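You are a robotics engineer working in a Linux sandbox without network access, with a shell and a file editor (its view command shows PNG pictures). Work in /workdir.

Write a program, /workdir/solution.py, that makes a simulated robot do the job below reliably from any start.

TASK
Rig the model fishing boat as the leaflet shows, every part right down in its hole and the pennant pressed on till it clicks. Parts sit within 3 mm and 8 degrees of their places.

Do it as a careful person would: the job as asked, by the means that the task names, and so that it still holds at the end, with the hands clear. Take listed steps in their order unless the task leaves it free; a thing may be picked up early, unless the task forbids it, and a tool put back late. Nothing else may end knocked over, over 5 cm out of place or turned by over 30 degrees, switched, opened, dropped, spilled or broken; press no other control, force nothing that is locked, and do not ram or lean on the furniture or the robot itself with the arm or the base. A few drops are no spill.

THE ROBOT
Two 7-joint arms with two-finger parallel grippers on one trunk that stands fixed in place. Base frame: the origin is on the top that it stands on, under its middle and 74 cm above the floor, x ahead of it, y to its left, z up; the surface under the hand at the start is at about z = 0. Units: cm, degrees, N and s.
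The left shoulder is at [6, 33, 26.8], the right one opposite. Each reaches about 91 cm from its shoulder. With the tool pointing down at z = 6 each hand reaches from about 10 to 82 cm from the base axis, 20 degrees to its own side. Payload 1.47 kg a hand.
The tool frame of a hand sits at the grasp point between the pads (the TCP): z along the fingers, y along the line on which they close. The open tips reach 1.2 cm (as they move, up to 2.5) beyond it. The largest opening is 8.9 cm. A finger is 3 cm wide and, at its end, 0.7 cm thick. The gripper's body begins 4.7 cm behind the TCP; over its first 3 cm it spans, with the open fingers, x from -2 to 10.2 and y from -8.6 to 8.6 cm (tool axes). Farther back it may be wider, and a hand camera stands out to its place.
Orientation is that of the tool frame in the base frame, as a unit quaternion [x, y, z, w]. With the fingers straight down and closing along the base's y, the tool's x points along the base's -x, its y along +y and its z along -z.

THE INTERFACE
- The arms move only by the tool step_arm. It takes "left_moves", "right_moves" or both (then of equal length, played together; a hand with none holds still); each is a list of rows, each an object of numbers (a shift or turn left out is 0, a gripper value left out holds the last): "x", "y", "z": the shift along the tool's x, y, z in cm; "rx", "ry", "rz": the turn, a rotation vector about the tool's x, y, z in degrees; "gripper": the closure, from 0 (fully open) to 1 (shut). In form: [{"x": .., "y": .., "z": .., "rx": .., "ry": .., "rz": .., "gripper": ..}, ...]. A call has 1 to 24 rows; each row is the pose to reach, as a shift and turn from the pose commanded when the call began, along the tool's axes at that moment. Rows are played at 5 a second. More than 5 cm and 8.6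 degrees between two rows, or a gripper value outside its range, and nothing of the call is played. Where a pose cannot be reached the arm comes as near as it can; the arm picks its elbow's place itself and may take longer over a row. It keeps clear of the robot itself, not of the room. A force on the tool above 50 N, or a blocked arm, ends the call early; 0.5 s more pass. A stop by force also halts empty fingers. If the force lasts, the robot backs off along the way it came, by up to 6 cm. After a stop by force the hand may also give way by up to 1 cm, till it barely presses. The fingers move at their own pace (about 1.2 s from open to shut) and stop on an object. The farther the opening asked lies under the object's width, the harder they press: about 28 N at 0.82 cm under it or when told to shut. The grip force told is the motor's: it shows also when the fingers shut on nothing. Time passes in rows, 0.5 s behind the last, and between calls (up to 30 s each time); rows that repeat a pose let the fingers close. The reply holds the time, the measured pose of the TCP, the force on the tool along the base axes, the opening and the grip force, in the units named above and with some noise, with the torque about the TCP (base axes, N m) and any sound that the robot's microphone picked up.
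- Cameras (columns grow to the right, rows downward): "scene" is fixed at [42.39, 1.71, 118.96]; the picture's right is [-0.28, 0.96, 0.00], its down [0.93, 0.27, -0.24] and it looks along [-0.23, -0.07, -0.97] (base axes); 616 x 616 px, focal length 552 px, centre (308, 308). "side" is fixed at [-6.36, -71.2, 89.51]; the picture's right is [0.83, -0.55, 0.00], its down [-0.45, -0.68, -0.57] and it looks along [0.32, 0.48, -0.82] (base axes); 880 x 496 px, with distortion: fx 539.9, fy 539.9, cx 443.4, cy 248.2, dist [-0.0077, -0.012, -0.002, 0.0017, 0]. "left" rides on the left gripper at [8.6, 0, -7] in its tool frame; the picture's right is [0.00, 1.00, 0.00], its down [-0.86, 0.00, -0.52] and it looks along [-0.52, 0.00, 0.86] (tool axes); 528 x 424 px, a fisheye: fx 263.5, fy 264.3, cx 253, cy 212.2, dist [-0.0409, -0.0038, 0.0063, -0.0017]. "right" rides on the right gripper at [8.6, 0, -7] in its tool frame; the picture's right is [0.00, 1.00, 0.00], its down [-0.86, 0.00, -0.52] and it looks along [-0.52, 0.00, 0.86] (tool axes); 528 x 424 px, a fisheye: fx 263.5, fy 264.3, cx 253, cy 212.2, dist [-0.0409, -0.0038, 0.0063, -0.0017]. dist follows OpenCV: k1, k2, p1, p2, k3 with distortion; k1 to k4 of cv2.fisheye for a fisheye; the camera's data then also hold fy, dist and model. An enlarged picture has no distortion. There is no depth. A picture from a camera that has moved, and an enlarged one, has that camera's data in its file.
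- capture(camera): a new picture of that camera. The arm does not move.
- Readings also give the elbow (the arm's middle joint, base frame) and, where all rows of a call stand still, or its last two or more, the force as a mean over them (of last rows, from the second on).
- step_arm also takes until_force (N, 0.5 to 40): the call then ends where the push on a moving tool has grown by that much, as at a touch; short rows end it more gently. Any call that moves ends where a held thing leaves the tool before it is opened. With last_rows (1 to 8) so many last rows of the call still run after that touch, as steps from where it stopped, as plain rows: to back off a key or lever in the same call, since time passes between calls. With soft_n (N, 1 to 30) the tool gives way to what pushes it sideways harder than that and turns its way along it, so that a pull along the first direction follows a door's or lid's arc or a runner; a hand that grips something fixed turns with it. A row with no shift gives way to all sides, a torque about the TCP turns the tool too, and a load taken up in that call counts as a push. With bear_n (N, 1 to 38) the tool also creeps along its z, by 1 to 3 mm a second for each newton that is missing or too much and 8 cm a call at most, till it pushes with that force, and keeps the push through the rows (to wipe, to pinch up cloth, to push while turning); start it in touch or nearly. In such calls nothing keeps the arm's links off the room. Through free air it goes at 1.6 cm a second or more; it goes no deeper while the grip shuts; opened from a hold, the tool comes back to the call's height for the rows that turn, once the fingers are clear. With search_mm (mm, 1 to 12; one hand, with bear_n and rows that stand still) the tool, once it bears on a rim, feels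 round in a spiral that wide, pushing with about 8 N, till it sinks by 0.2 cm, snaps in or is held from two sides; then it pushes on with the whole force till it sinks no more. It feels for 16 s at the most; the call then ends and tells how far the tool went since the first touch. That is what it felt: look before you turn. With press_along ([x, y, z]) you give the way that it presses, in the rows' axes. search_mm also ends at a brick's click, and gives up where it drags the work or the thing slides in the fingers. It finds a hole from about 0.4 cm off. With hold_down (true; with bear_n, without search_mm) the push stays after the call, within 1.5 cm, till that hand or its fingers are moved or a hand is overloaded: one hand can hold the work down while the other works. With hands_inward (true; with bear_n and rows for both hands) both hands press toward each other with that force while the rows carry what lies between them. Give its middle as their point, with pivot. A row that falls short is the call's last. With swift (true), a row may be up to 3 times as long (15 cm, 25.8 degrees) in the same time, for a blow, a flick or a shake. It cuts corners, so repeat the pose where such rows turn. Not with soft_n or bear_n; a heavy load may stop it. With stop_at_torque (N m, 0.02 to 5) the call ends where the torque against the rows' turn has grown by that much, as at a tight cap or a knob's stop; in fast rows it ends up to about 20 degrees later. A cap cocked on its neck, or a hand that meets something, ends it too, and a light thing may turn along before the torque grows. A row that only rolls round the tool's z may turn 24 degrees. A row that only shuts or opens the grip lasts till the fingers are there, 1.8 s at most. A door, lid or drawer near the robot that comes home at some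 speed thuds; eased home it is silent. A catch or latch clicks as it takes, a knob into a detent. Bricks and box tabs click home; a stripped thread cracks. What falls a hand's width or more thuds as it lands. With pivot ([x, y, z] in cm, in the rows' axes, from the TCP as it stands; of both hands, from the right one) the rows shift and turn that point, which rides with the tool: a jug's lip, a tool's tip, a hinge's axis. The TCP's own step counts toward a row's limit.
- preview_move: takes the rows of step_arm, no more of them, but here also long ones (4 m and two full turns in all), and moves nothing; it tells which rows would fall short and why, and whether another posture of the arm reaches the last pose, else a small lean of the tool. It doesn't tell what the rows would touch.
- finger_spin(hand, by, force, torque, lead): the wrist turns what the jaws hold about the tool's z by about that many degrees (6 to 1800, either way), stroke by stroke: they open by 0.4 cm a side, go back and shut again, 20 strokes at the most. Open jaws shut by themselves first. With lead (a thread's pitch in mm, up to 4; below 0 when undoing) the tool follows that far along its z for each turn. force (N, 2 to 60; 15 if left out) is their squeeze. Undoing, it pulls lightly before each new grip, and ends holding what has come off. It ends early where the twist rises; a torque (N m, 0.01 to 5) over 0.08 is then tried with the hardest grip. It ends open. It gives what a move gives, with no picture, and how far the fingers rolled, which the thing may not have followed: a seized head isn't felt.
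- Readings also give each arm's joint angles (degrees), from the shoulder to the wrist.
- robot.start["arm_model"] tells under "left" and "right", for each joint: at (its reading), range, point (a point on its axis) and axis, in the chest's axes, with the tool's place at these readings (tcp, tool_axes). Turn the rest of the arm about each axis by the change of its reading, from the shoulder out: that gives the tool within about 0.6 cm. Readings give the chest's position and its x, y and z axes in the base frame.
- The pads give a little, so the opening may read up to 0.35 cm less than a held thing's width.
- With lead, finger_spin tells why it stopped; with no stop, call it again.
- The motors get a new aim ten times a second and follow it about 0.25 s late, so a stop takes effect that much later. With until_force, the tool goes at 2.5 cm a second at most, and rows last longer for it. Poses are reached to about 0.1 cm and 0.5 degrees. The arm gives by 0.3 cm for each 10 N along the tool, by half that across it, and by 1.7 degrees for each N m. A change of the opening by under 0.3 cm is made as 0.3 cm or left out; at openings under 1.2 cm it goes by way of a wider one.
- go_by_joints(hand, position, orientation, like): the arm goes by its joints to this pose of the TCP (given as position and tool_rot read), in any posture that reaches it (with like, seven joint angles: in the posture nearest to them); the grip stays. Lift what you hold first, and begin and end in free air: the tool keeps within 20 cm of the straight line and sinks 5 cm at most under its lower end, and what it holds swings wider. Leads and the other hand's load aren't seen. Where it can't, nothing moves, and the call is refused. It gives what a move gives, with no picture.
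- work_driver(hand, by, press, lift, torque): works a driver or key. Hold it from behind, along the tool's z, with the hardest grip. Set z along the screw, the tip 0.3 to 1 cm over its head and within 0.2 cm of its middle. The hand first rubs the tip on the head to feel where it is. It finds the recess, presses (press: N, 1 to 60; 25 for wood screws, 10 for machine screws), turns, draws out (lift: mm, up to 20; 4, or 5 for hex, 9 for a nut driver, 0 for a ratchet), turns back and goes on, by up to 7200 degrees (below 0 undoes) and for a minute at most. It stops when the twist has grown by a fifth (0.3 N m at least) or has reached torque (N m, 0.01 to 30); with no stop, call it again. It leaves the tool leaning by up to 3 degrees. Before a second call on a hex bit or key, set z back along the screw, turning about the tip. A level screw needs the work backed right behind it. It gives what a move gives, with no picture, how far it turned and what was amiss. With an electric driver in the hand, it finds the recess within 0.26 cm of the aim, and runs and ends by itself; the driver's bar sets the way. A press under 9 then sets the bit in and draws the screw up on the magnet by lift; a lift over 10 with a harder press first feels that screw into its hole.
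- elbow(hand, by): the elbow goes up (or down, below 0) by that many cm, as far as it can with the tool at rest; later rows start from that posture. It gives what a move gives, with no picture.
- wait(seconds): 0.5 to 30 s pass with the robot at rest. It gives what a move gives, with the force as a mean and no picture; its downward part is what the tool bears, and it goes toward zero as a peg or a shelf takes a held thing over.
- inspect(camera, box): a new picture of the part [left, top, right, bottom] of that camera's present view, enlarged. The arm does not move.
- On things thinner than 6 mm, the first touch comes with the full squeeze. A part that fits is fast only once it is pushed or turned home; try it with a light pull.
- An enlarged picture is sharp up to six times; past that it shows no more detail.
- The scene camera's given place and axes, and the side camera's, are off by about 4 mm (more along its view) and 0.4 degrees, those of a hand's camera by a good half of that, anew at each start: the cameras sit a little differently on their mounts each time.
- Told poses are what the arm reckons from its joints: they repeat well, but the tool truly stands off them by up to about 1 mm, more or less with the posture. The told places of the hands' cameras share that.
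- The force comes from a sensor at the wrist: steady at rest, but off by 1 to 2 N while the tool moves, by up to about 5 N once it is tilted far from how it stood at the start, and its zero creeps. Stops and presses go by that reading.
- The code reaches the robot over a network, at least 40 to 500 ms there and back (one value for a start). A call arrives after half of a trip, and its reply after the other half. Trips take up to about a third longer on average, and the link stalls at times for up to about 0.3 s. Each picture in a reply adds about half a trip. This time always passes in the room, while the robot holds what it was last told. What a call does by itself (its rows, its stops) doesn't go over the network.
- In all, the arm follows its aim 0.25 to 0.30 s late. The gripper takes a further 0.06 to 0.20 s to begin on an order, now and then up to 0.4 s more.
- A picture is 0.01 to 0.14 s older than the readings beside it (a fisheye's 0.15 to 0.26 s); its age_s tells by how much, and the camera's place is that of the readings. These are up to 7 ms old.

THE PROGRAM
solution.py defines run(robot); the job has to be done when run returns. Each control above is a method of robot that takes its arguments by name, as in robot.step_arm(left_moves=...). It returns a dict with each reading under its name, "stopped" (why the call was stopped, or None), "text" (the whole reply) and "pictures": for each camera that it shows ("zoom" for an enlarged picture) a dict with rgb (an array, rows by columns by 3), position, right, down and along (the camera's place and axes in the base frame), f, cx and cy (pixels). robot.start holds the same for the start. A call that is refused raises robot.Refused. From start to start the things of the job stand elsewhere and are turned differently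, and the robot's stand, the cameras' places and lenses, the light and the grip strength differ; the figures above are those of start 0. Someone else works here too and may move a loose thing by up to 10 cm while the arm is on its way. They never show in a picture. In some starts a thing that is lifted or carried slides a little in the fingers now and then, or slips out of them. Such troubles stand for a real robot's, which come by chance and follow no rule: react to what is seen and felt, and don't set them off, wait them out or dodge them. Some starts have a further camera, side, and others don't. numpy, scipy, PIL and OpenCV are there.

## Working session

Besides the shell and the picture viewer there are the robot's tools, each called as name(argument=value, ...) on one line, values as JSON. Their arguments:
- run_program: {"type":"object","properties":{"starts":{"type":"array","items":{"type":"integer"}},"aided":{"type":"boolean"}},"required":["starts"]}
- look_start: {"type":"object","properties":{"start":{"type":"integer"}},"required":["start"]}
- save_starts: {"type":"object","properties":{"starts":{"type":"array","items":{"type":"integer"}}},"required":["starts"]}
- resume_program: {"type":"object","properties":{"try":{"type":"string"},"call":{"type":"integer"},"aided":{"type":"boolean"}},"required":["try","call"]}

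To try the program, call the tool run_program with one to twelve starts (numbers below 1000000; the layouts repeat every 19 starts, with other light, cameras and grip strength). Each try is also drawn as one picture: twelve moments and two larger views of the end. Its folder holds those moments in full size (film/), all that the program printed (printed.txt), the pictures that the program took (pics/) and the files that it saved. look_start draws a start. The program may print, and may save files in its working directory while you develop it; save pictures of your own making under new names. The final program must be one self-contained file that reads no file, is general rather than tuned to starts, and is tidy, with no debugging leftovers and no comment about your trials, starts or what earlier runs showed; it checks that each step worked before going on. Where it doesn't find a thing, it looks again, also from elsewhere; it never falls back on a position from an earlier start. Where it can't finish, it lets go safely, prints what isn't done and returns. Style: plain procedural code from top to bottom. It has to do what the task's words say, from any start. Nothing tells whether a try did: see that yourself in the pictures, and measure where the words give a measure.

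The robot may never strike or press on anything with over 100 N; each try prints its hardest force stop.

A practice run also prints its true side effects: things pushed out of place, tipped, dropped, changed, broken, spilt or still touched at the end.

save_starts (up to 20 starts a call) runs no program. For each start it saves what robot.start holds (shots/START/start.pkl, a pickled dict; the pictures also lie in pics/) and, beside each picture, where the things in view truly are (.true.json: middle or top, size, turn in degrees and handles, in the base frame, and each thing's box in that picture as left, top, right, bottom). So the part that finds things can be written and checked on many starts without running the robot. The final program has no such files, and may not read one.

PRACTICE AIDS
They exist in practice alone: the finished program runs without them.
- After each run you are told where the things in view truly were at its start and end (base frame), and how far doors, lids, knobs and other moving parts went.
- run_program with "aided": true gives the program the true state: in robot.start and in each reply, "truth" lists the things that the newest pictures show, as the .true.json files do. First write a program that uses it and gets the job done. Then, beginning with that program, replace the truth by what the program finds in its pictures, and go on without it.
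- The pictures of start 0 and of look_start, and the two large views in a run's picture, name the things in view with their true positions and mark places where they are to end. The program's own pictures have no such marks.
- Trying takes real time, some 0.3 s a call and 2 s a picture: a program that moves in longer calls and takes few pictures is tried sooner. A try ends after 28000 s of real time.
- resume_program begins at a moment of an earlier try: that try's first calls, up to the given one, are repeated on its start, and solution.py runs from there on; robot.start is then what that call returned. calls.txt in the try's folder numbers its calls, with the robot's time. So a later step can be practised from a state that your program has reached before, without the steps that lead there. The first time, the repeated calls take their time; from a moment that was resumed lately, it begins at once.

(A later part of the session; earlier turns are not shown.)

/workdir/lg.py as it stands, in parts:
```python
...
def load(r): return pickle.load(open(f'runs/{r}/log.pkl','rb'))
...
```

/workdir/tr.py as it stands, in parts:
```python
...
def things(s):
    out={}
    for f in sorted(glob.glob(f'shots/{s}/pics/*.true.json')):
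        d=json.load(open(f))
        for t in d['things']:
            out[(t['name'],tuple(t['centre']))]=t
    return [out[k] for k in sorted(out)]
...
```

```bash
cd /workdir && cat x/vis0.py x/geo.py mon.py tr.py lg.py
```

```text
exec(open('src/a_geometry.py').read())
from x.geo import loadpic,campose,proj,ortho,gridon,Image,glob,pickle,rot
from scipy.optimize import least_squares
def outline(body,M,pic,others=(),step=4):
    """M body->camera"""
    eye=inverse(M)[:3,3];V=body['corners'];e=body['ends']
    side=np.einsum('ekj,ej->ek',body['normals'],eye-V[e[:,0]])
    Q=apply(M,V)
    k=np.flatnonzero((side[:,0]*side[:,1]<0)&(Q[e,2].min(1)>2))
    uv=Q[:,:2]/Q[:,2:]*pic['f']+[pic['cx'],pic['cy']]
    d=uv[e[k,1]]-uv[e[k,0]];L=np.linalg.norm(d,axis=1);cum=np.cumsum(L)
    s=np.arange(step/2,cum[-1],step);i=np.searchsorted(cum,s);t=1-(cum[i]-s)/L[i];ek=k[i]
    X=V[e[ek,0]]*(1-t[:,None])+V[e[ek,1]]*t[:,None]
    q=apply(M,X);u=q[:,:2]/q[:,2:]*pic['f']+[pic['cx'],pic['cy']]
    ok=(u>4).all(1)&(u<523).all(1)
    X,q,u,t,ek=X[ok],q[ok],u[ok],t[ok],ek[ok]
    N=unit(np.cross(V[e[ek,1]]-V[e[ek,0]],X-eye));N*=np.sign((N*body['normals'][ek].sum(1)).sum(1))[:,None]
    n=unit((N@M[:3,:3].T)[:,:2]);px=q[:,2:]/pic['f']
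    own=body['owner'][ek]
    hi=ray_hits(body,eye,X-N*px*1.5);ho=ray_hits(body,eye,X+N*px*2)
    ok=(hi.argmin(1)==own)&np.isfinite(hi.min(1))&~(np.isfinite(ho.min(1))&(body['colours'][ho.argmin(1)]==body['colours'][own]))&(ho.min(1)>.97)
    for b,Mo in others:
        Ti=inverse(Mo)@M
        for sg in(-3,3): ok&=ray_hits(b,apply(Ti,eye),apply(Ti,X+sg*N*px)).min(1)>.99
    return dict(e=e[ek][ok],t=t[ok],u=u[ok],n=n[ok],own=own[ok])
def measure(pic,o,R):
    if 'g' not in pic:
        im=cv2.GaussianBlur(pic['rgb'].astype(np.float32),(0,0),.9)
        pic['g']=[cv2.Sobel(im,-1,1,0)/8,cv2.Sobel(im,-1,0,1)/8]
    s=np.arange(-R-1,R+2.);P=(o['u'][:,None]+o['n'][:,None]*s[None,:,None]-.5).astype(np.float32)
    gx,gy=[cv2.remap(g,P[...,0],P[...,1],cv2.INTER_LINEAR) for g in pic['g']]
    nx,ny=o['n'][:,0,None,None],o['n'][:,1,None,None]
    gn=np.linalg.norm(gx*nx+gy*ny,axis=2);gt=np.linalg.norm(gx*ny-gy*nx,axis=2)
    a,b,c=gn[:,:-2],gn[:,1:-1],gn[:,2:]
    w=np.maximum(0,b-2*gt[:,1:-1]);w=w/(w+10)*(b>a)*(b>=c)*np.exp(-(s[1:-1]/R)**2)
    j=w.argmax(1);i=np.arange(len(j))
    d=s[1:-1][j]+(.5*(a-c)/(a-2*b+c-1e-9))[i,j].clip(-1,1)
    return o['u']+o['n']*d[:,None],w[i,j]
def bundle(par,sig,scene,radii=(14,8,5,3,2)):
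    """par: dict name->array; sig: prior sigma for the free ones; scene(par)-> list of (pic,solids,M,others)"""
    par={k:np.array(v,float) for k,v in par.items()};p0={k:v.copy() for k,v in par.items()}
    keys=list(sig);sg=np.concatenate([np.broadcast_to(sig[k],par[k].shape).ravel() for k in keys])
    def un(x):
        o=dict(p0);i=0
        for k in keys: n=p0[k].size;o[k]=p0[k]+(x[i:i+n]*sg[i:i+n]).reshape(p0[k].shape);i+=n
        return {k:(float(v) if v.ndim==0 else v) for k,v in o.items()}
    x=np.zeros(len(sg))
    for R in radii:
        obs=[];cache={}
        for pic,so,M,ot in scene(un(x)):
            if id(so) not in cache:cache[id(so)]=shape(*so)
            o=outline(cache[id(so)],M,pic,ot)
            keep=~np.char.startswith(cache[id(so)]['colours'][o['own']],'_');o={k:v[keep] for k,v in o.items()}
            if len(o['u']): o['m'],o['w']=measure(pic,o,R)
            obs.append(o)
        def res(x):
            r=[x]
            for (pic,so,M,ot),o in zip(scene(un(x)),obs):
                if not len(o['u']):continue
                V=np.vstack([p for _,p in so]);q=apply(M,V[o['e'][:,0]]*(1-o['t'][:,None])+V[o['e'][:,1]]*o['t'][:,None])
                d=((q[:,:2]/q[:,2:]*pic['f']+[pic['cx'],pic['cy']]-o['m'])*o['n']).sum(1)
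                c=R/4
                r.append(np.sign(d)*np.sqrt(o['w']*np.log1p((d/c)**2))*.7)
            return np.concatenate(r)
        sol=least_squares(res,x,max_nfev=6,diff_step=None);x=sol.x
    print('n',len(sol.fun),'rms',np.sqrt(np.mean(sol.fun[len(x):]**2)).round(3))
    return un(x)
def draw(items,crop=False,size=528):
    ims={}
    for pic,so,M,ot in items:
        im,us=ims.setdefault(id(pic),(cv2.resize(pic['rgb'],None,fx=2,fy=2,interpolation=cv2.INTER_CUBIC),[]))
        for u in outline(shape(*so),M,pic,ot,3)['u']: cv2.circle(im,tuple((u*2).astype(int).tolist()),1,(0,255,255),-1);us.append(u*2)
    out=[]
    for im,us in ims.values():
        if crop and len(us):
            us=np.array(us);c=(us.min(0)+us.max(0))/2;r=min(528,int(np.ptp(us,axis=0).max()/2+25));c=np.clip(c,r,1056-r).astype(int)
            im=im[c[1]-r:c[1]+r,c[0]-r:c[0]+r]
        out.append(im[::-1,::-1].copy())
    return out
def cam(pic,c):
    C=campose(pic);C[:3,:3]=Rotation.from_matrix(C[:3,:3]).as_matrix();return C@twist(c)
import numpy as np, cv2, json, pickle, glob
from PIL import Image
from scipy.spatial.transform import Rotation as Rot
np.set_printoptions(precision=3,suppress=True,linewidth=200)
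def pose(p,R=np.eye(3)):
    T=np.eye(4);T[:3,:3]=R;T[:3,3]=p;return T
def rot(ax,deg): return Rot.from_euler(ax,deg,degrees=True).as_matrix()
def loadpic(f):
    d=json.load(open(f[:-4]+'.json'));d['rgb']=np.array(Image.open(f).convert('RGB'));return d
def campose(p): return pose(p['position'],np.array([p['right'],p['down'],p['along']]).T)
def proj(p,X,C=None):
    C=campose(p) if C is None else C
    q=(X-C[:3,3])@C[:3,:3]
    return np.stack([p['cx']+p['f']*q[...,0]/q[...,2],p['cy']+p.get('fy',p['f'])*q[...,1]/q[...,2]],-1)
def ortho(p,T,xr,yr,s,C=None,grid=1):
    xs=np.arange(xr[0],xr[1],1/s);ys=np.arange(yr[1],yr[0],-1/s)
    X,Y=np.meshgrid(xs,ys);P=np.stack([X,Y,0*X],-1)@T[:3,:3].T+T[:3,3]
    uv=proj(p,P,C).astype(np.float32)-.5
    im=cv2.remap(p['rgb'],uv[...,0],uv[...,1],cv2.INTER_LINEAR)
    return gridon(im,xr,yr,s,grid) if grid else im
def gridon(im,xr,yr,s,g=1):
    for x in np.arange(np.ceil(xr[0]),xr[1],g):
        cv2.putText(im,f'{x:g}',(int((x-xr[0])*s)-6,12),0,.4,(0,255,255),1)
        for y in np.arange(np.ceil(yr[0]),yr[1],g):
            cv2.circle(im,(int(round((x-xr[0])*s)),int(round((yr[1]-y)*s))),1,(0,255,255),-1)
    for y in np.arange(np.ceil(yr[0]),yr[1],g): cv2.putText(im,f'{y:g}',(0,int((yr[1]-y)*s)+4),0,.4,(0,255,255),1)
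    return im
import sys,glob
from PIL import Image,ImageDraw
def mon(files,cols,out='v/a.png',size=528,label=True):
    rows=(len(files)+cols-1)//cols
    W=Image.new('RGB',(size*cols,size*rows))
    for i,f in enumerate(files):
        im=Image.open(f).convert('RGB') if isinstance(f,str) else Image.fromarray(f)
        s=size/max(im.size);im=im.resize((int(im.size[0]*s),int(im.size[1]*s)),Image.LANCZOS)
        if label and isinstance(f,str):ImageDraw.Draw(im).text((3,3),f.split('/')[-1][:-4],fill=(255,255,0))
        W.paste(im,(size*(i%cols),size*(i//cols)))
    W.save(out)
if __name__=='__main__':
    mon(sys.argv[3:],int(sys.argv[1]),size=int(sys.argv[2]))
import json,glob,pickle
def things(s):
    out={}
    for f in sorted(glob.glob(f'shots/{s}/pics/*.true.json')):
        d=json.load(open(f))
        for t in d['things']:
            out[(t['name'],tuple(t['centre']))]=t
    return [out[k] for k in sorted(out)]
if __name__=='__main__':
  for s in range(20):
    st=pickle.load(open(f'shots/{s}/start.pkl','rb'))
    print('==',s,st['left_position'],st['right_position'],st['chest position'],st['pictures']['scene']['position'],st['pictures']['scene']['f'],list(st['pictures']))
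    for t in things(s):
        if s<3 or t['name'] in('model boat hull',): print('  ',t['name'],t['centre'],t['size'],t['yaw'],t['tilt'],t['foot_top_z'],{k:v for k,v in t.items() if k not in('name','centre','size','yaw','tilt','foot_top_z','box')})
    print('    ',sorted(set(t['name'] for t in things(s))))
import pickle,sys
from mon import mon
import cv2
def load(r): return pickle.load(open(f'runs/{r}/log.pkl','rb'))
if __name__=='__main__':
    L=load(sys.argv[1]);ims=[]
    for i in eval(sys.argv[4]):
        im=L[i]['pic']['rgb'].copy()
        if len(sys.argv)>5: im=im[::-1,::-1].copy()
        cv2.putText(im,f"{i} {L[i]['tag']}",(4,18),0,.6,(255,255,0),2);ims.append(im)
    mon(ims,int(sys.argv[2]),size=int(sys.argv[3]))
```

```bash
cd /workdir && cat x/base0.py x/kin0.py x/mv0.py; cat x/fit_small.py
```

```text
import numpy as np, cv2, pickle, time
from scipy.spatial.transform import Rotation as Rot
def pose(p,R):
    T=np.eye(4);T[:3,:3]=R;T[:3,3]=p;return T
def rot(ax,deg): return Rot.from_euler(ax,deg,degrees=True).as_matrix()
DOWN=np.diag([-1.,1,-1])
S={}
def tool(h):
    r=S['r'];return pose(r[h+'_position'],Rot.from_quat(r[h+'_tool_rot']).as_matrix())
def row(D,g=None):
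    rv=Rot.from_matrix(D[:3,:3]).as_rotvec(degrees=True)
    d=dict(zip(['x','y','z','rx','ry','rz'],[float(v) for v in list(D[:3,3])+list(rv)]))
    if g is not None:d['gripper']=g
    return d
def move(h,T,g=None,cm=4,deg=8,**kw):
    for k in range(5):
        A=tool(h);D=np.linalg.inv(A)@T
        rv=Rot.from_matrix(D[:3,:3]).as_rotvec()
        n=max(1,int(np.ceil(max(np.linalg.norm(D[:3,3])/cm,np.degrees(np.linalg.norm(rv))/deg))))
        rows=[row(pose(D[:3,3]*i/n,Rot.from_rotvec(rv*i/n).as_matrix()),g) for i in range(1,min(n,24)+1)]
        S['r']=r=S['robot'].step_arm(**{h+'_moves':rows},**kw)
        if r['stopped']: print('STOP',r['stopped']);break
        if n<=24:break
    D=np.linalg.inv(tool(h))@T
    print('move',h,np.round(T[:3,3],1),'err',np.round(D[:3,3],2),np.round(Rot.from_matrix(D[:3,:3]).as_rotvec(degrees=True),2),r[h+'_joint angles'],r['clock'])
    return r
def grip(h,g):
    S['r']=r=S['robot'].step_arm(**{h+'_moves':[{'gripper':g}]*2})
    print('grip',g,r[h+'_grip_width'],r[h+'_gripper_force'])
    return r
CAM=pose([8.6,0,-7],np.array([[0,1,0],[-.856,0,-.517],[-.517,0,.856]]).T)
def zoom(h,p,z=4):
    c=S['robot'].start['pictures'][h]
    C=tool(h)@CAM
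    q=(np.array(p)-C[:3,3])@C[:3,:3]
    rr=np.hypot(q[0],q[1])+1e-9;th=np.arctan2(rr,q[2]);k=c['dist']
    td=th*(1+k[0]*th**2+k[1]*th**4+k[2]*th**6+k[3]*th**8)
    u=c['cx']+c['f']*td*q[0]/rr;v=c['cy']+c['fy']*td*q[1]/rr
    w,hh=264/z,212/z
    r=S['robot'].inspect(camera=h,box=[int(max(0,u-w)),int(max(0,v-hh)),int(min(528,u+w)),int(min(424,v+hh))])
    return r
def camlook(h,p,az,el,d):
    """tool pose whose camera looks at p from azimuth az, elevation el, distance d"""
    a=-np.array([np.cos(np.radians(el))*np.cos(np.radians(az)),np.cos(np.radians(el))*np.sin(np.radians(az)),np.sin(np.radians(el))])
    r=np.array([np.sin(np.radians(az)),-np.cos(np.radians(az)),0])
    C=pose(np.array(p)-a*d,np.array([r,np.cross(a,r),a]).T)
    T=C@np.linalg.inv(CAM)
    T[:3,:3]=Rot.from_matrix(T[:3,:3]).as_matrix()
    return T
ARM={}
def skew(a): return np.array([[0,-a[2],a[1]],[a[2],0,-a[0]],[-a[1],a[0],0]])
def init_arms(st):
    for h in('left','right'):
        m=st['arm_model'][h];c=np.array(st['chest position'])
        ax=np.array(m['axis']);ax/=np.linalg.norm(ax,axis=1)[:,None]
        K=np.array([skew(a) for a in ax])
        ARM[h]=dict(at=np.array(m['at']),lo=np.array(m['range'])[:,0],hi=np.array(m['range'])[:,1],p=np.array(m['point'])+c,ax=ax,K=K,K2=K@K,
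            T=pose(np.array(m['tcp'])+c,Rot.from_matrix(np.array(m['tool_axes']).T).as_matrix()))
def fk(h,q):
    a=ARM[h];d=np.radians(q-a['at'])
    Rs=np.eye(3)+np.sin(d)[:,None,None]*a['K']+(1-np.cos(d))[:,None,None]*a['K2']
    R=np.eye(3);t=np.zeros(3);P=np.empty((7,3));A=np.empty((7,3))
    for i in range(7):
        P[i]=R@a['p'][i]+t;A[i]=R@a['ax'][i]
        R=R@Rs[i];t=P[i]-R@a['p'][i]
    return pose(t,R)@a['T'],P,A
def ik(h,T,q,it=30,W=np.ones(7)):
    q=np.array(q,float)
    for k in range(it):
        F,P,A=fk(h,q)
        e=np.r_[(T[:3,3]-F[:3,3])/30,Rot.from_matrix(T[:3,:3]@F[:3,:3].T).as_rotvec()]
        n=np.linalg.norm(e)
        if n<1e-3:return q
        J=np.r_[np.cross(A,F[:3,3]-P).T/30,A.T]
        q+=np.degrees(W*(J.T@np.linalg.solve((J*W)@J.T+1e-4*np.eye(6),e*min(1,.3/n))))
    return None
def lerp(A,B,s):
    return pose(A[:3,3]+(B[:3,3]-A[:3,3])*s,A[:3,:3]@Rot.from_rotvec(Rot.from_matrix(A[:3,:3].T@B[:3,:3]).as_rotvec()*s).as_matrix())
def path(A,B,wind,cm,deg):
    D=Rot.from_matrix(B[:3,:3]@A[:3,:3].T).as_quat()
    psi=(np.degrees(2*np.arctan2(D[2],D[3]))+180)%360-180
    sw=Rot.from_matrix(rot('z',-psi)@B[:3,:3]@A[:3,:3].T).as_rotvec()
    psi+=360*wind
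    n=max(1,int(np.ceil(max(np.linalg.norm(B[:3,3]-A[:3,3])/cm,np.hypot(psi,np.degrees(np.linalg.norm(sw)))/deg))))
    return [pose(A[:3,3]+(B[:3,3]-A[:3,3])*s,rot('z',psi*s)@Rot.from_rotvec(sw*s).as_matrix()@A[:3,:3]) for s in np.arange(1,n+1)/n]
def move(h,T,g=None,cm=4,deg=7.5,**kw):
    best=None
    for w in(0,1,-1):
        q=np.array(S['r'][h+'_joint angles']);ps=path(tool(h),T,w,cm,deg);m=99
        for p in ps:
            q=ik(h,p,q)
            if q is None: m=-999;break
            m=min(m,(q-ARM[h]['lo']).min(),(ARM[h]['hi']-q).min())
        if best is None or m>best[0]+1:best=m,ps,q
    if best[0]<5:
        print('REFUSE',h,np.round(T[:3,3],1),best[0],best[2]);return
    ps=best[1]
    if S['robot'] is None:
        S['r'][h+'_joint angles']=best[2];S['r'][h+'_position']=T[:3,3];S['r'][h+'_tool_rot']=Rot.from_matrix(T[:3,:3]).as_quat()
        if best[0]<15:print('tight',h,np.round(T[:3,3],1),np.round(best[2]))
        return
    for i in range(0,len(ps),24):
        Ai=np.linalg.inv(tool(h))
        S['r']=r=S['robot'].step_arm(**{h+'_moves':[row(Ai@p,g) for p in ps[i:i+24]]},**kw)
        if r['stopped']: print('STOP',r['stopped']);break
    D=np.linalg.inv(tool(h))@T
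    print('move',h,np.round(T[:3,3],1),'err',np.round(D[:3,3],2),np.round(Rot.from_matrix(D[:3,:3]).as_rotvec(degrees=True),2),r[h+'_joint angles'],r[h+'_wrist_force'],r['clock'])
    return r
_zoom,_grip=zoom,grip
LOG=[]
def zoom(h,p,z=4,tag=''):
    if S['robot'] is None:return
    r=_zoom(h,p,z);LOG.append(dict(tag=tag,h=h,pic=r['pictures']['zoom'],left=tool('left'),right=tool('right'),w={k:S['r'][k+'_grip_width'] for k in('left','right')}))
def grip(h,g):
    if S['robot'] is not None:return _grip(h,g)
def Y(a): return rot('z',a)@DOWN
def finish():
    if S['robot'] is not None: pickle.dump(LOG,open('log.pkl','wb'));print('-'*10+'\n'*2000)
def run(robot):
    S['robot']=robot;S['r']=robot.start;init_arms(robot.start);job();finish()
def dry(s):
    S['robot']=None;S['r']=pickle.load(open(f'shots/{s}/start.pkl','rb'));init_arms(S['r']);job()
W6=np.array([1,1,0,1,1,1,1.])
def jgo(h,T):
    s=1 if h=='right' else -1
    az=np.degrees(np.arctan2(T[1,3]+33*s,T[0,3]-6))
    q0=np.array(S['r'][h+'_joint angles'])
    q=np.array([s*az,0,0,110,0,70,0.])
    for p in path(fk(h,q)[0],T,0,5,10): q=ik(h,p,q,W=W6)
    m=min((q-ARM[h]['lo']).min(),(ARM[h]['hi']-q).min())
    if m<12:print('jtight',h,np.round(T[:3,3],1),np.round(q))
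    if S['robot'] is None:
        S['r'][h+'_joint angles']=q;S['r'][h+'_position']=T[:3,3];S['r'][h+'_tool_rot']=Rot.from_matrix(T[:3,:3]).as_quat();return
    t=time.time()
    try:
        S['r']=r=S['robot'].go_by_joints(hand=h,position=T[:3,3].tolist(),orientation=Rot.from_matrix(T[:3,:3]).as_quat().tolist(),like=q.tolist())
    except S['robot'].Refused as e:
        print('REFUSED',h,T[:3,3],e);return move(h,T)
    D=np.linalg.inv(tool(h))@T
    print('jgo',h,np.round(T[:3,3],1),'err',np.round(D[:3,3],2),np.round(Rot.from_matrix(D[:3,:3]).as_rotvec(degrees=True),2),np.round(q-q0),np.round(q-r[h+'_joint angles'],1),r['clock'],r['stopped'],round(time.time()-t,1),r['text'][:60].split('\n')[0])
from x.vis0 import *
from lg import load
from mon import mon
L=load('006_start15');cal=pickle.load(open('x/cal15.pkl','rb'))
def tip(w): return np.sqrt(5.5**2-(w/2-.89)**2)-3.0
def fingers(f,w):
    t=tip(w);so=[];h=w/2+f[0]
    for s in(1,-1):
        def rr(a,z0,z1,c,y0,y1): return plate([(-a,z0),(a,z0),(a,z1-c),(a-.3*c,z1-.3*c),(a-c,z1),(-a+c,z1),(-a+.3*c,z1-.3*c),(-a,z1-c)],(s*(h+y0),s*(h+y1)))
        so+=[('black',rr(f[1],t-3.7,t-f[2],.35,0,f[3])),('black',rr(f[4],t-3.9,t+f[5],.4,f[3],f[6])),('black',rr(f[7],t-4.2,t-f[8],.7,f[6],f[9])),('_b',box(3.1,(s*(h+.1),s*(h+2.0)),(t-7,t-3.7)))]
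    return so
def dh(a): return [('red',box(a[0],a[1],(a[2],a[3]),a[4])),('white',box(a[5],a[6],(0,a[2]+.1),a[7])),('white',peg(a[8],a[9],-a[10]))]+[('navy',rod((x,-a[6]/2-.02,a[12]),(x,a[6]/2+.02,a[12]),a[13])) for x in(a[11],-a[11])]
def hc(a): return [('green',box(a[0],a[1],(0,a[2]),a[3])),('green',peg(a[4],a[5],-a[6]))]+[('wood',box((x-a[8]/2,x+a[8]/2),a[9],(a[2]-.02,a[2]+a[10]))) for x in(a[7],-a[7])]
def ck(a): return [('brown',lathe([(a[0],0),(a[1],.7),(a[2],1.2),(a[1],1.7),(a[0],a[3])])),('brown',lathe([(a[4],0),(a[4],-a[5]+.2),(a[4]-.1,-a[5])]))]+[('black',lathe([(a[6],z-a[7]),(a[6],z+a[7])])) for z in(a[8],a[9])]
def wl(a): return [('black',box(a[0],a[1],(0,a[2]),.04)),('black',peg(a[3],a[4],-a[5]))]+[('black',box(a[6],(s*a[7],s*a[8]),(.2,a[9]),.06)) for s in(1,-1)]+[('gold',lathe([(a[10],0),(a[11],s*a[7])],(0,0,a[12]),turn(EX,90),12)) for s in (1,-1)]
def til(a): return [('brown',box(a[0],(s*a[2]/2,s*a[0]/2),(0,a[1]))) for s in(1,-1)]+[('brown',box((s*a[2]/2,s*a[0]/2),a[0],(0,a[1]))) for s in(1,-1)]+[('brown',box((.5,a[3]),a[4],(a[5],a[6]),a[7]))]
M=dict(dh=dh,hc=hc,ck=ck,wl=wl,til=til)
par=dict(f=[0,1.45,.08,.13,1.55,0,.7,.8,.7,1.35],dh=[3.6,4,2.2,2.6,.08,3.2,3.6,.06,1.5,2.3,1.2,.7,1.3,.3],hc=[3.6,4,1.4,.07,2.7,3.1,1,1,.4,4.04,.03],ck=[.8,.9,.92,2.4,.35,1.2,.93,.1,.55,1.85],wl=[1.4,3.6,.4,.6,1.9,1.2,1.1,1.25,1.55,1.9,.42,.52,1.25],til=[1.8,1.3,.82,5,.6,.1,1.2,.1],left=cal['left'],right=cal['right'])
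ids=[i for i in range(24,59) if not L[i]['tag'].endswith('top') and i not in(35,36,37)]
G=dict(dh=pose([0,0,1.6],np.diag([-1,1,-1.])@rot('z',90)),hc=pose([0,0,1.7],np.diag([-1,1,-1.])@rot('z',90)),ck=pose([0,0,2],np.diag([-1,1,-1.])),wl=pose([0,0,2],np.diag([-1,1,-1.])@rot('z',90)),til=pose([2.05,0,2.6],np.diag([-1,1,-1.])))
WID=dict(dh=3.55,hc=3.57,ck=1.82,wl=1.39,til=1.78)
sig=dict(f=.1,right=[.15,.15,.15,.003,.003,.003],left=[.02,.02,.02,.002,.002,.005])
for k in M: par['g'+k]=np.zeros(6);sig['g'+k]=[.2,.2,.2,.05,.05,.02];sig[k]=.06;par['w'+k]=WID[k];sig['w'+k]=.03
for i in ids:
    k='d%d'%((i-24)%7);par[k]=np.zeros(3);sig[k]=.05
def scene(p):
    out=[];so={k:M[k](p[k]) for k in M};fs={k:fingers(p['f'],p['w'+k]) for k in M}
    for i in ids:
        l=L[i];k=l['tag'].split('_')[0]
        C=inverse(cam(l['pic'],p[l['h']]))@(shifted(l['right'],p['d%d'%((i-24)%7)]) if l['h']=='left' else l['right'])
        P=C@G[k]@twist(p['g'+k])
        out+=[(l['pic'],so[k],P,[(FS[k],C)]),(l['pic'],fs[k],C,[(PS[k],P)])]
    return out
FS={k:shape(*fingers(par['f'],WID[k])) for k in M};PS={k:shape(*M[k](par[k])) for k in M}
if __name__=='__main__':
    p=bundle(par,{k:v for k,v in sig.items() if k[0] in 'glr'},scene,(20,12))
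    p=bundle(p,sig,scene,(10,6,4,3))
    for k,v in p.items():print(k,np.round(v,3))
    pickle.dump(p,open('x/small15.pkl','wb'))
    d=draw(scene(p),True);mon([d[ids.index(i)] for i in (25,29,30,32,33,39,44,46,48,51,54,55)],6,size=330)
```

View /workdir/start0/pics/000_scene.png

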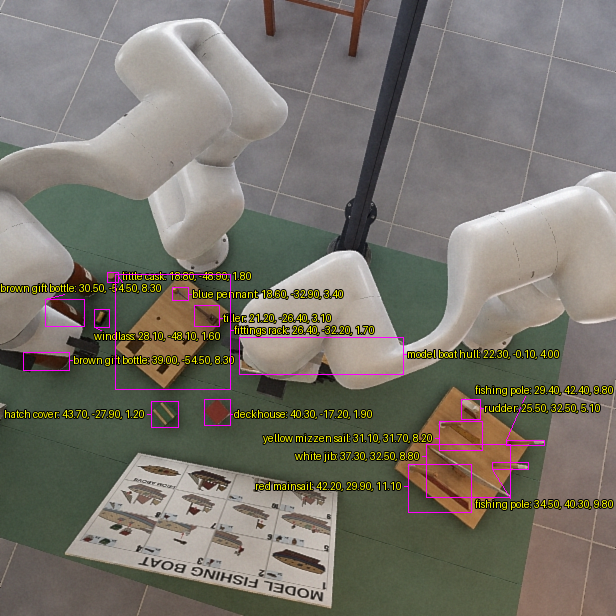

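View /workdir/start0/pics/000_side.png

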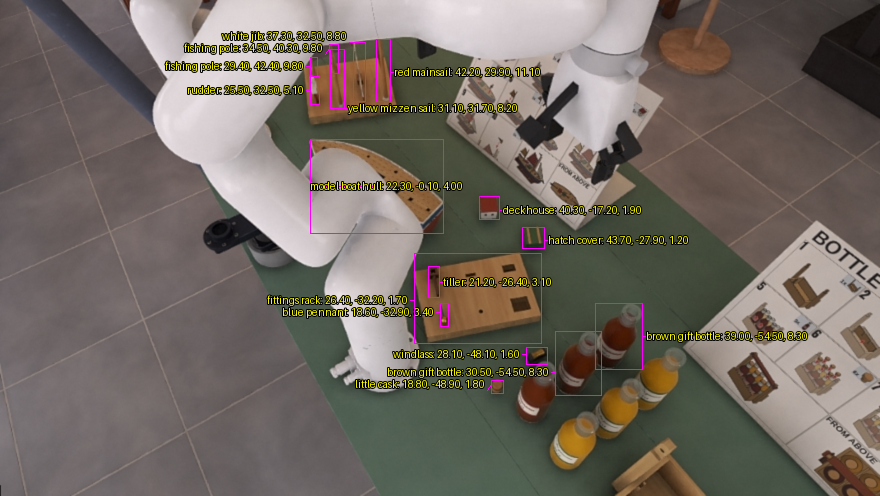

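```bash
cd /workdir && cat x/fit_big.py; python3 - <<'E'
from tr import things
import pickle,json
for t in things(0): print(t)
st=pickle.load(open('shots/0/start.pkl','rb'))
print({k:v for k,v in st.items() if k not in('pictures','text')})
print({k:v for k,v in st['pictures']['left'].items() if k!='rgb'})
E
cat runs/007_start15/calls.txt | head -20; ls runs/007_start15 runs/006_start15
```

```text
from x.vis0 import *
from mon import mon
from x.fit_small import fingers
import sys
cal=pickle.load(open('x/cal15.pkl','rb'))
K=pose([38.3,58.4,2.4],rot('z',-71));F=pose([13.1,-16.5,2.4],rot('z',-101))
def gaff(a): return [('white',lathe([(a[0],0),(a[0],a[1]-.08),(a[0]-.08,a[1])])),('brown',lathe([(a[2],.1),(a[3],a[4])])),('brown',rod((0,0,a[5]),(a[6],0,a[7]),a[8])),('brown',rod((0,0,a[9]),(a[10],0,a[11]),a[12])),('red',plate([(0,a[5]),(a[13],a[7]),(a[14],a[11]),(0,a[9])],a[15]))]
def main(a): return gaff(a)+[('brown',lathe([(a[16],17),(a[16],a[17]-.2),(a[16]-.1,a[17])]))]
def jib(a): return [('brown',box(a[0],a[1],(0,a[2]),.06)),('brown',rod((0,0,a[3]),(a[4],0,a[5]),a[6])),('white',plate([a[7:9],a[9:11],a[11:13]],a[13]))]
def rud(a): return [('white',box((a[0],a[1]),a[2],(0,a[3]),.07)),('white',peg(a[4],a[4],a[5],(a[6],0,1))),('red',peg(.7,.7,-a[7])),('red',box((a[8],a[9]),a[10],(-4.8,.1))),('red',plate([(a[8],a[11]),(a[12],a[13]),(a[12],-4.8),(a[9],-4.8),(a[9],a[11])],a[10]))]
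def pol(a): return [('wood',lathe([(a[0],0),(a[0],a[1])])),('wood',lathe([(a[2],0),(a[3],a[4])])),('white',lathe([(a[5],a[4]),(a[6],a[7])]))]
def pen(a): return [('gold',lathe([(a[0],0),(a[0],a[1]),(a[2],a[3])])),('blue',plate([(a[4],a[5]),(-.5,a[6]),(-.5,a[7])],a[8]))]
def rack(a): return [('wood',box(a[0],a[1],(-2.4,0)))]
D=dict(main=(main,[.85,.4,.5,.5,18.3,4.95,-12.55,4.95,.25,12.5,-7.5,16.5,.22,-12.1,-7.5,.3,.3,19.5],K@pose((7,8.5,0),rot('y',-2)),[10,15,26,27,28,39,40,41,48,49,50,60,62,72,86]),
miz=(gaff,[.75,.4,.4,.4,13.5,4.5,-7.85,4.9,.25,9.2,-4.5,12,.22,-7.4,-4.5,.3],K@pose((7,-2.5,0),rot('y',-2)),[8,22,24,37,65,72,75,83,85]),
jib=(jib,[3,1.4,1.2,.8,8,1.1,.35,-3.5,3.3,-6.3,14.5,7.4,1.2,.3],K@pose((-.7,3,0)),[10,11,24,25,37,38,63,64,72,73,85,86]),
rud=(rud,[-2.75,.65,1.2,1.2,.8,1.5,-2.1,1.2,-2.75,-1.45,.7,-1,-4.6,-3.9],K@pose((6.55,-8,4.8)),[7,21,22,36,66,75,82,8]),
pol=(pol,[.55,.3,.4,.4,14,.4,.4,16.5],K@pose((-6,-8,0)),[9,23,65,76,84,7,75]),
pen=(pen,[.65,1.5,.3,1.9,-3.55,1,.25,1.7,.2],F@pose((1.45,0,0)),[121,125,130]))
FS=shape(*fingers([-.05,1.5,0,.2,1.6,.1,.7,.8,.7,1.4],8.87));CAM=pose([8.6,0,-7],np.array([[0,1,0],[-.856,0,-.517],[-.517,0,.856]]).T)
ims=[]
for k in sys.argv[1:]:
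    fn,a,T,ns=D[k];pics=[loadpic(f'runs/007_start15/pics/{n:03d}_zoom.png') for n in ns]
    grp=np.unique([np.round(p['position'][0]/1.5) for p in pics],return_inverse=True)[1]
    def scene(p):
        so=fn(p['a']);return [(pc,so,inverse(shifted(cam(pc,cal['left']),p['d'][g]))@T@twist(p['T']),[(FS,inverse(CAM@twist(cal['left'])))]) for pc,g in zip(pics,grp)]
    p=dict(a=a,T=np.zeros(6),d=np.zeros((grp.max()+1,3)));Ts=[.15,.15,.03 if k!='rud' else .2,.005,.005,.01]
    p=bundle(p,dict(T=Ts,d=.03),scene,(20,12))
    p=bundle(p,dict(T=Ts,d=.04,a=.15),scene,(16,10,6,4,3,2))
    print(k,p['a'],(inverse(K)@T@twist(p['T']))[:3,3],p['T'][3:],np.abs(p['d']).max())
    d=draw(scene(p),True);ims+=[d[i] for i in dict(main=(5,6,8),miz=(0,6),jib=(0,3,9),rud=(0,6),pol=(3,),pen=(0,))[k]]
mon(ims,6,size=330)
{'name': 'blue pennant', 'centre': [18.6, -32.9, 3.4], 'size': [4.2, 1.3, 1.9], 'yaw': -112.0, 'tilt': 0, 'foot_top_z': [2.4, 4.3], 'box': [440, 303, 448, 326]}
{'name': 'brown gift bottle', 'centre': [30.5, -54.5, 8.3], 'size': [5.2, 5.2, 16.5], 'yaw': -88.0, 'tilt': 0, 'foot_top_z': [0.0, 16.5], 'box': [555, 331, 601, 395]}
{'name': 'brown gift bottle', 'centre': [39.0, -54.5, 8.3], 'size': [5.2, 5.2, 16.5], 'yaw': -76.0, 'tilt': 0, 'foot_top_z': [0.0, 16.5], 'box': [595, 303, 642, 369]}
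{'name': 'deckhouse', 'centre': [40.3, -17.2, 1.9], 'size': [3.6, 4.0, 3.8], 'yaw': -31.0, 'tilt': 0, 'foot_top_z': [0.0, 3.8], 'box': [479, 196, 499, 219]}
{'name': 'fishing pole', 'centre': [29.4, 42.4, 9.8], 'size': [1.1, 1.1, 18.3], 'yaw': -112.0, 'tilt': 0, 'foot_top_z': [0.6, 18.9], 'box': [310, 57, 317, 76]}
{'name': 'fishing pole', 'centre': [34.5, 40.3, 9.8], 'size': [1.1, 1.1, 18.3], 'yaw': -112.0, 'tilt': 0, 'foot_top_z': [0.6, 18.9], 'box': [329, 44, 338, 73]}
{'name': 'fittings rack', 'centre': [26.4, -32.2, 1.7], 'size': [14.0, 21.0, 3.3], 'yaw': -112.0, 'tilt': 0, 'foot_top_z': [0.0, 3.3], 'box': [414, 253, 541, 343]}
{'name': 'hatch cover', 'centre': [43.7, -27.9, 1.2], 'size': [3.6, 4.0, 2.4], 'yaw': -31.0, 'tilt': 0, 'foot_top_z': [0.0, 2.4], 'box': [522, 227, 544, 248]}
{'name': 'little cask', 'centre': [18.8, -48.9, 1.8], 'size': [1.9, 1.9, 3.6], 'yaw': 31.0, 'tilt': 0, 'foot_top_z': [0.0, 3.6], 'box': [491, 380, 503, 393]}
{'name': 'model boat hull', 'centre': [22.3, -0.1, 4.0], 'size': [33.0, 11.0, 8.0], 'yaw': 110.0, 'tilt': 0, 'foot_top_z': [0.0, 8.0], 'box': [310, 139, 443, 233]}
{'name': 'red mainsail', 'centre': [42.2, 29.9, 11.1], 'size': [13.4, 1.7, 21.3], 'yaw': -112.0, 'tilt': 2, 'foot_top_z': [0.2, 21.9], 'box': [376, 39, 390, 101]}
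{'name': 'rudder', 'centre': [25.5, 32.5, 5.1], 'size': [5.2, 1.2, 9.3], 'yaw': -112.0, 'tilt': 0, 'foot_top_z': [0.4, 9.7], 'box': [310, 76, 319, 104]}
{'name': 'tiller', 'centre': [21.2, -26.4, 3.1], 'size': [5.9, 1.8, 1.3], 'yaw': -112.0, 'tilt': 0, 'foot_top_z': [2.4, 3.7], 'box': [428, 266, 439, 297]}
{'name': 'white jib', 'centre': [37.3, 32.5, 8.8], 'size': [14.4, 1.4, 16.3], 'yaw': -112.0, 'tilt': 0, 'foot_top_z': [0.6, 16.9], 'box': [353, 42, 365, 101]}
{'name': 'windlass', 'centre': [28.1, -48.1, 1.6], 'size': [1.4, 3.6, 3.1], 'yaw': 83.0, 'tilt': 0, 'foot_top_z': [0.0, 3.1], 'box': [526, 347, 547, 364]}
{'name': 'yellow mizzen sail', 'centre': [31.1, 31.7, 8.2], 'size': [8.6, 1.5, 15.3], 'yaw': -112.0, 'tilt': 2, 'foot_top_z': [0.4, 15.9], 'box': [330, 49, 344, 108]}
{'stopped': None, 'clock': 0.0, 'left_position': [31.81, -4.02, 38.82], 'left_tool_rot': [0.0, 1.0, 0.0, 0.0], 'left_wrist_force': [0.0, 0.0, 0.0], 'left_ft_torque': [0.0, 0.0, 0.0], 'left_grip_width': 8.87, 'left_gripper_force': 0.0, 'left_joint angles': [35.9, -4.4, 18.1, 95.3, 1.4, 88.9, -126.0], 'left_elbow': [7.2, 30.1, 56.44], 'right_position': [37.53, -37.51, 37.22], 'right_tool_rot': [0.001, 1.0, 0.001, 0.0], 'right_wrist_force': [0.0, 0.0, 0.0], 'right_ft_torque': [0.0, 0.0, 0.0], 'right_grip_width': 8.87, 'right_gripper_force': 0.1, 'right_joint angles': [-54.1, -37.1, 30.3, 120.3, 17.8, 92.8, 151.9], 'right_elbow': [-0.1, -19.99, 52.88], 'chest position': [0.01, -0.01, 26.79], 'chest axes': [[1.0, 0.0, 0.0], [0.0, 1.0, 0.0], [0.0, 0.0, 1.0]], 'arm_model': {'left': {'at': [35.93, -4.4, 18.13, 95.28, 1.37, 88.87, -125.99], 'range': [[-175.0, 175.0], [-116.0, 118.0], [-175.0, 175.0], [-3.0, 181.0], [-175.0, 175.0], [-95.0, 178.0], [-175.0, 175.0]], 'point': [[6.0, 33.0, 0.0], [6.0, 33.0, 0.0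], [4.18, 34.32, 29.22], [7.25, 30.08, 29.6], [27.32, 2.15, 36.69], [27.32, 2.15, 36.69], [31.79, -4.0, 27.0]], 'axis': [[0.0, 0.0, -1.0], [0.5868, 0.8097, 0.0], [0.0622, -0.045, -0.9971], [0.8089, 0.5875, 0.0239], [-0.5879, 0.8087, 0.019], [0.8089, 0.588, -0.0001], [-0.0004, 0.0006, 1.0]], 'slides': [False, False, False, False, False, False, False], 'tcp': [31.8, -4.01, 12.02], 'tool_axes': [[-1.0, -0.0005, -0.0004], [-0.0005, 1.0, -0.0006], [0.0004, -0.0006, -1.0]]}, 'right': {'at': [-54.07, -37.13, 30.34, 120.29, 17.81, 92.78, 151.91], 'range': [[-175.0, 175.0], [-116.0, 118.0], [-175.0, 175.0], [-3.0, 181.0], [-175.0, 175.0], [-95.0, 178.0], [-175.0, 175.0]], 'point': [[6.0, -33.0, 0.0], [6.0, -33.0, 0.0], [-4.38, -18.68, 23.36], [-0.11, -20.05, 26.1], [30.85, -33.95, 35.11], [30.85, -33.95, 35.11], [37.55, -37.53, 25.4]], 'axis': [[0.0, 0.0, 1.0], [0.8097, 0.5869, 0.0], [-0.3543, 0.4888, 0.7972], [0.4625, 0.8325, -0.3049], [0.8805, -0.4716, 0.0478], [0.4721, 0.8815, 0.0007], [-0.0002, 0.0009, -1.0]], 'slides': [False, False, False, False, False, False, False], 'tcp': [37.54, -37.51, 10.42], 'tool_axes': [[-1.0, 0.0015, 0.0002], [0.0015, 1.0, 0.0009], [-0.0002, 0.0009, -1.0]]}}}
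{'position': array([23.21, -4.08, 45.88]), 'right': array([-0.001,  1.   ,  0.   ]), 'down': array([0.8558, 0.0009, 0.5173]), 'along': array([ 5.173e-01,  5.000e-04, -8.558e-01]), 'f': 263.5, 'cx': 253.0, 'cy': 212.2, 'fy': 264.3, 'dist': array([-0.0409, -0.0038,  0.0063, -0.0017]), 'model': 'fisheye', 'age_s': 0.173}
1 2.1 s go_by_joints
2 4.8 s go_by_joints
3 9.5 s go_by_joints
4 11.0 s go_by_joints
5 12.1 s step_arm
6 12.4 s inspect
7 12.9 s inspect
8 13.3 s inspect
9 13.8 s inspect
10 14.2 s inspect
11 14.7 s inspect
12 15.2 s inspect
13 15.6 s inspect
14 17.3 s go_by_joints
15 19.1 s go_by_joints
16 20.6 s go_by_joints
17 21.6 s step_arm
18 21.9 s inspect
19 22.4 s inspect
20 22.9 s inspect
runs/006_start15:
calls.txt
film
film.png
log.pkl
pics
printed.txt
solution.py

runs/007_start15:
calls.txt
film
film.png
pics
printed.txt
solution.py
```

```bash
cd /workdir && ls runs/00[2-5]*/pics | head -120 | tr '\n' ' '; python3 mon.py 4 440 start0/pics/000_left.png start0/pics/000_right.png runs/007_start15/pics/010_zoom.png runs/007_start15/pics/072_zoom.png runs/007_start15/pics/121_zoom.png runs/006_start15/pics/0{40,44,30}_zoom.png; ls runs/006_start15/pics | grep png | tr '\n' ' '
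```

```text
runs/002_start1/pics: 000_left.json 000_left.png 000_right.json 000_right.png 000_scene.json 000_scene.png 000_side.json 000_side.png 001_zoom.json 001_zoom.png 002_zoom.json 002_zoom.png 003_zoom.json 003_zoom.png 004_zoom.json 004_zoom.png 005_zoom.json 005_zoom.png 006_zoom.json 006_zoom.png 007_zoom.json 007_zoom.png  runs/003_start1/pics: 000_left.json 000_left.png 000_right.json 000_right.png 000_scene.json 000_scene.png 000_side.json 000_side.png 003_right.json 003_right.png 004_zoom.json 004_zoom.png 005_zoom.json 005_zoom.png 009_zoom.json 009_zoom.png 010_zoom.json 010_zoom.png 015_zoom.json 015_zoom.png 018_right.json 018_right.png 021_right.json 021_right.png 023_right.json 023_right.png 025_right.json 025_right.png 028_right.json 028_right.png 030_right.json 030_right.png  runs/004_start15/pics: 000_left.json 000_left.png 000_right.json 000_right.png 000_scene.json 000_scene.png 000_side.json 000_side.png 006_right.json 006_right.png 007_zoom.json 007_zoom.png 008_zoom.json 008_zoom.png 009_zoom.json 009_zoom.png 013_right.json 013_right.png 014_zoom.json 014_zoom.png 015_zoom.json 015_zoom.png 016_zoom.json 016_zoom.png 020_right.json 020_right.png 021_zoom.json 021_zoom.png 022_zoom.json 022_zoom.png 023_zoom.json 023_zoom.png 027_right.json 027_right.png 028_zoom.json 028_zoom.png 029_zoom.json 029_zoom.png 030_zoom.json 030_zoom.png 038_left.json 038_left.png 039_zoom.json 039_zoom.png 040_zoom.json 040_zoom.png 041_zoom.json 041_zoom.png 045_left.json 045_left.png 046_zoom.json 046_zoom.png 047_zoom.json 047_zoom.png 048_zoom.json 048_zoom.png 052_left.json 052_left.png 053_zoom.json 053_zoom.png 054_zoom.json 000_left.png 000_right.png 000_scene.png 000_side.png 006_zoom.png 007_zoom.png 008_zoom.png 012_zoom.png 013_zoom.png 014_zoom.png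 018_zoom.png 019_zoom.png 020_zoom.png 024_zoom.png 025_zoom.png 026_zoom.png 034_zoom.png 035_zoom.png 036_zoom.png 039_zoom.png 040_zoom.png 041_zoom.png 045_zoom.png 046_zoom.png 047_zoom.png 051_zoom.png 052_zoom.png 053_zoom.png 060_zoom.png 070_zoom.png 073_zoom.png 077_zoom.png 081_zoom.png 085_zoom.png 086_zoom.png 097_zoom.png 107_zoom.png 110_zoom.png 114_zoom.png 118_zoom.png 122_zoom.png 123_zoom.png 134_zoom.png 143_zoom.png 146_zoom.png 150_zoom.png 153_zoom.png 157_zoom.png 158_zoom.png 169_zoom.png 180_zoom.png 183_zoom.png 186_zoom.png 190_zoom.png 193_zoom.png 194_zoom.png 208_zoom.png 217_zoom.png 220_zoom.png 223_zoom.png 226_zoom.png 230_zoom.png 231_zoom.png Traceback (most recent call last):
  File "/workdir/mon.py", line 13, in <module>
    mon(sys.argv[3:],int(sys.argv[1]),size=int(sys.argv[2]))
    ~~~^^^^^^^^^^^^^^^^^^^^^^^^^^^^^^^^^^^^^^^^^^^^^^^^^^^^^
  File "/workdir/mon.py", line 7, in mon
    im=Image.open(f).convert('RGB') if isinstance(f,str) else Image.fromarray(f)
       ~~~~~~~~~~^^^
    fp = builtins.open(filename, "rb")
FileNotFoundError: [Errno 2] No such file or directory: 'runs/006_start15/pics/044_zoom.png'
```

```bash
cd /workdir && python3 mon.py 4 440 start0/pics/000_left.png runs/004_start15/pics/013_right.png runs/007_start15/pics/010_zoom.png runs/007_start15/pics/072_zoom.png runs/007_start15/pics/121_zoom.png runs/006_start15/pics/{040,060,097,134,169,208,019}_zoom.png; cat runs/007_start15/pics/072_zoom.json
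```

```text
{"position": [14.08, 69.69, 27.19], "right": [0.4994, 0.8664, -0.0016], "down": [0.4967, -0.2849, 0.8198], "along": [0.7097, -0.4103, -0.5726], "f": 710.8, "cx": 153.7, "cy": 228.8, "age_s": 0.205}
```

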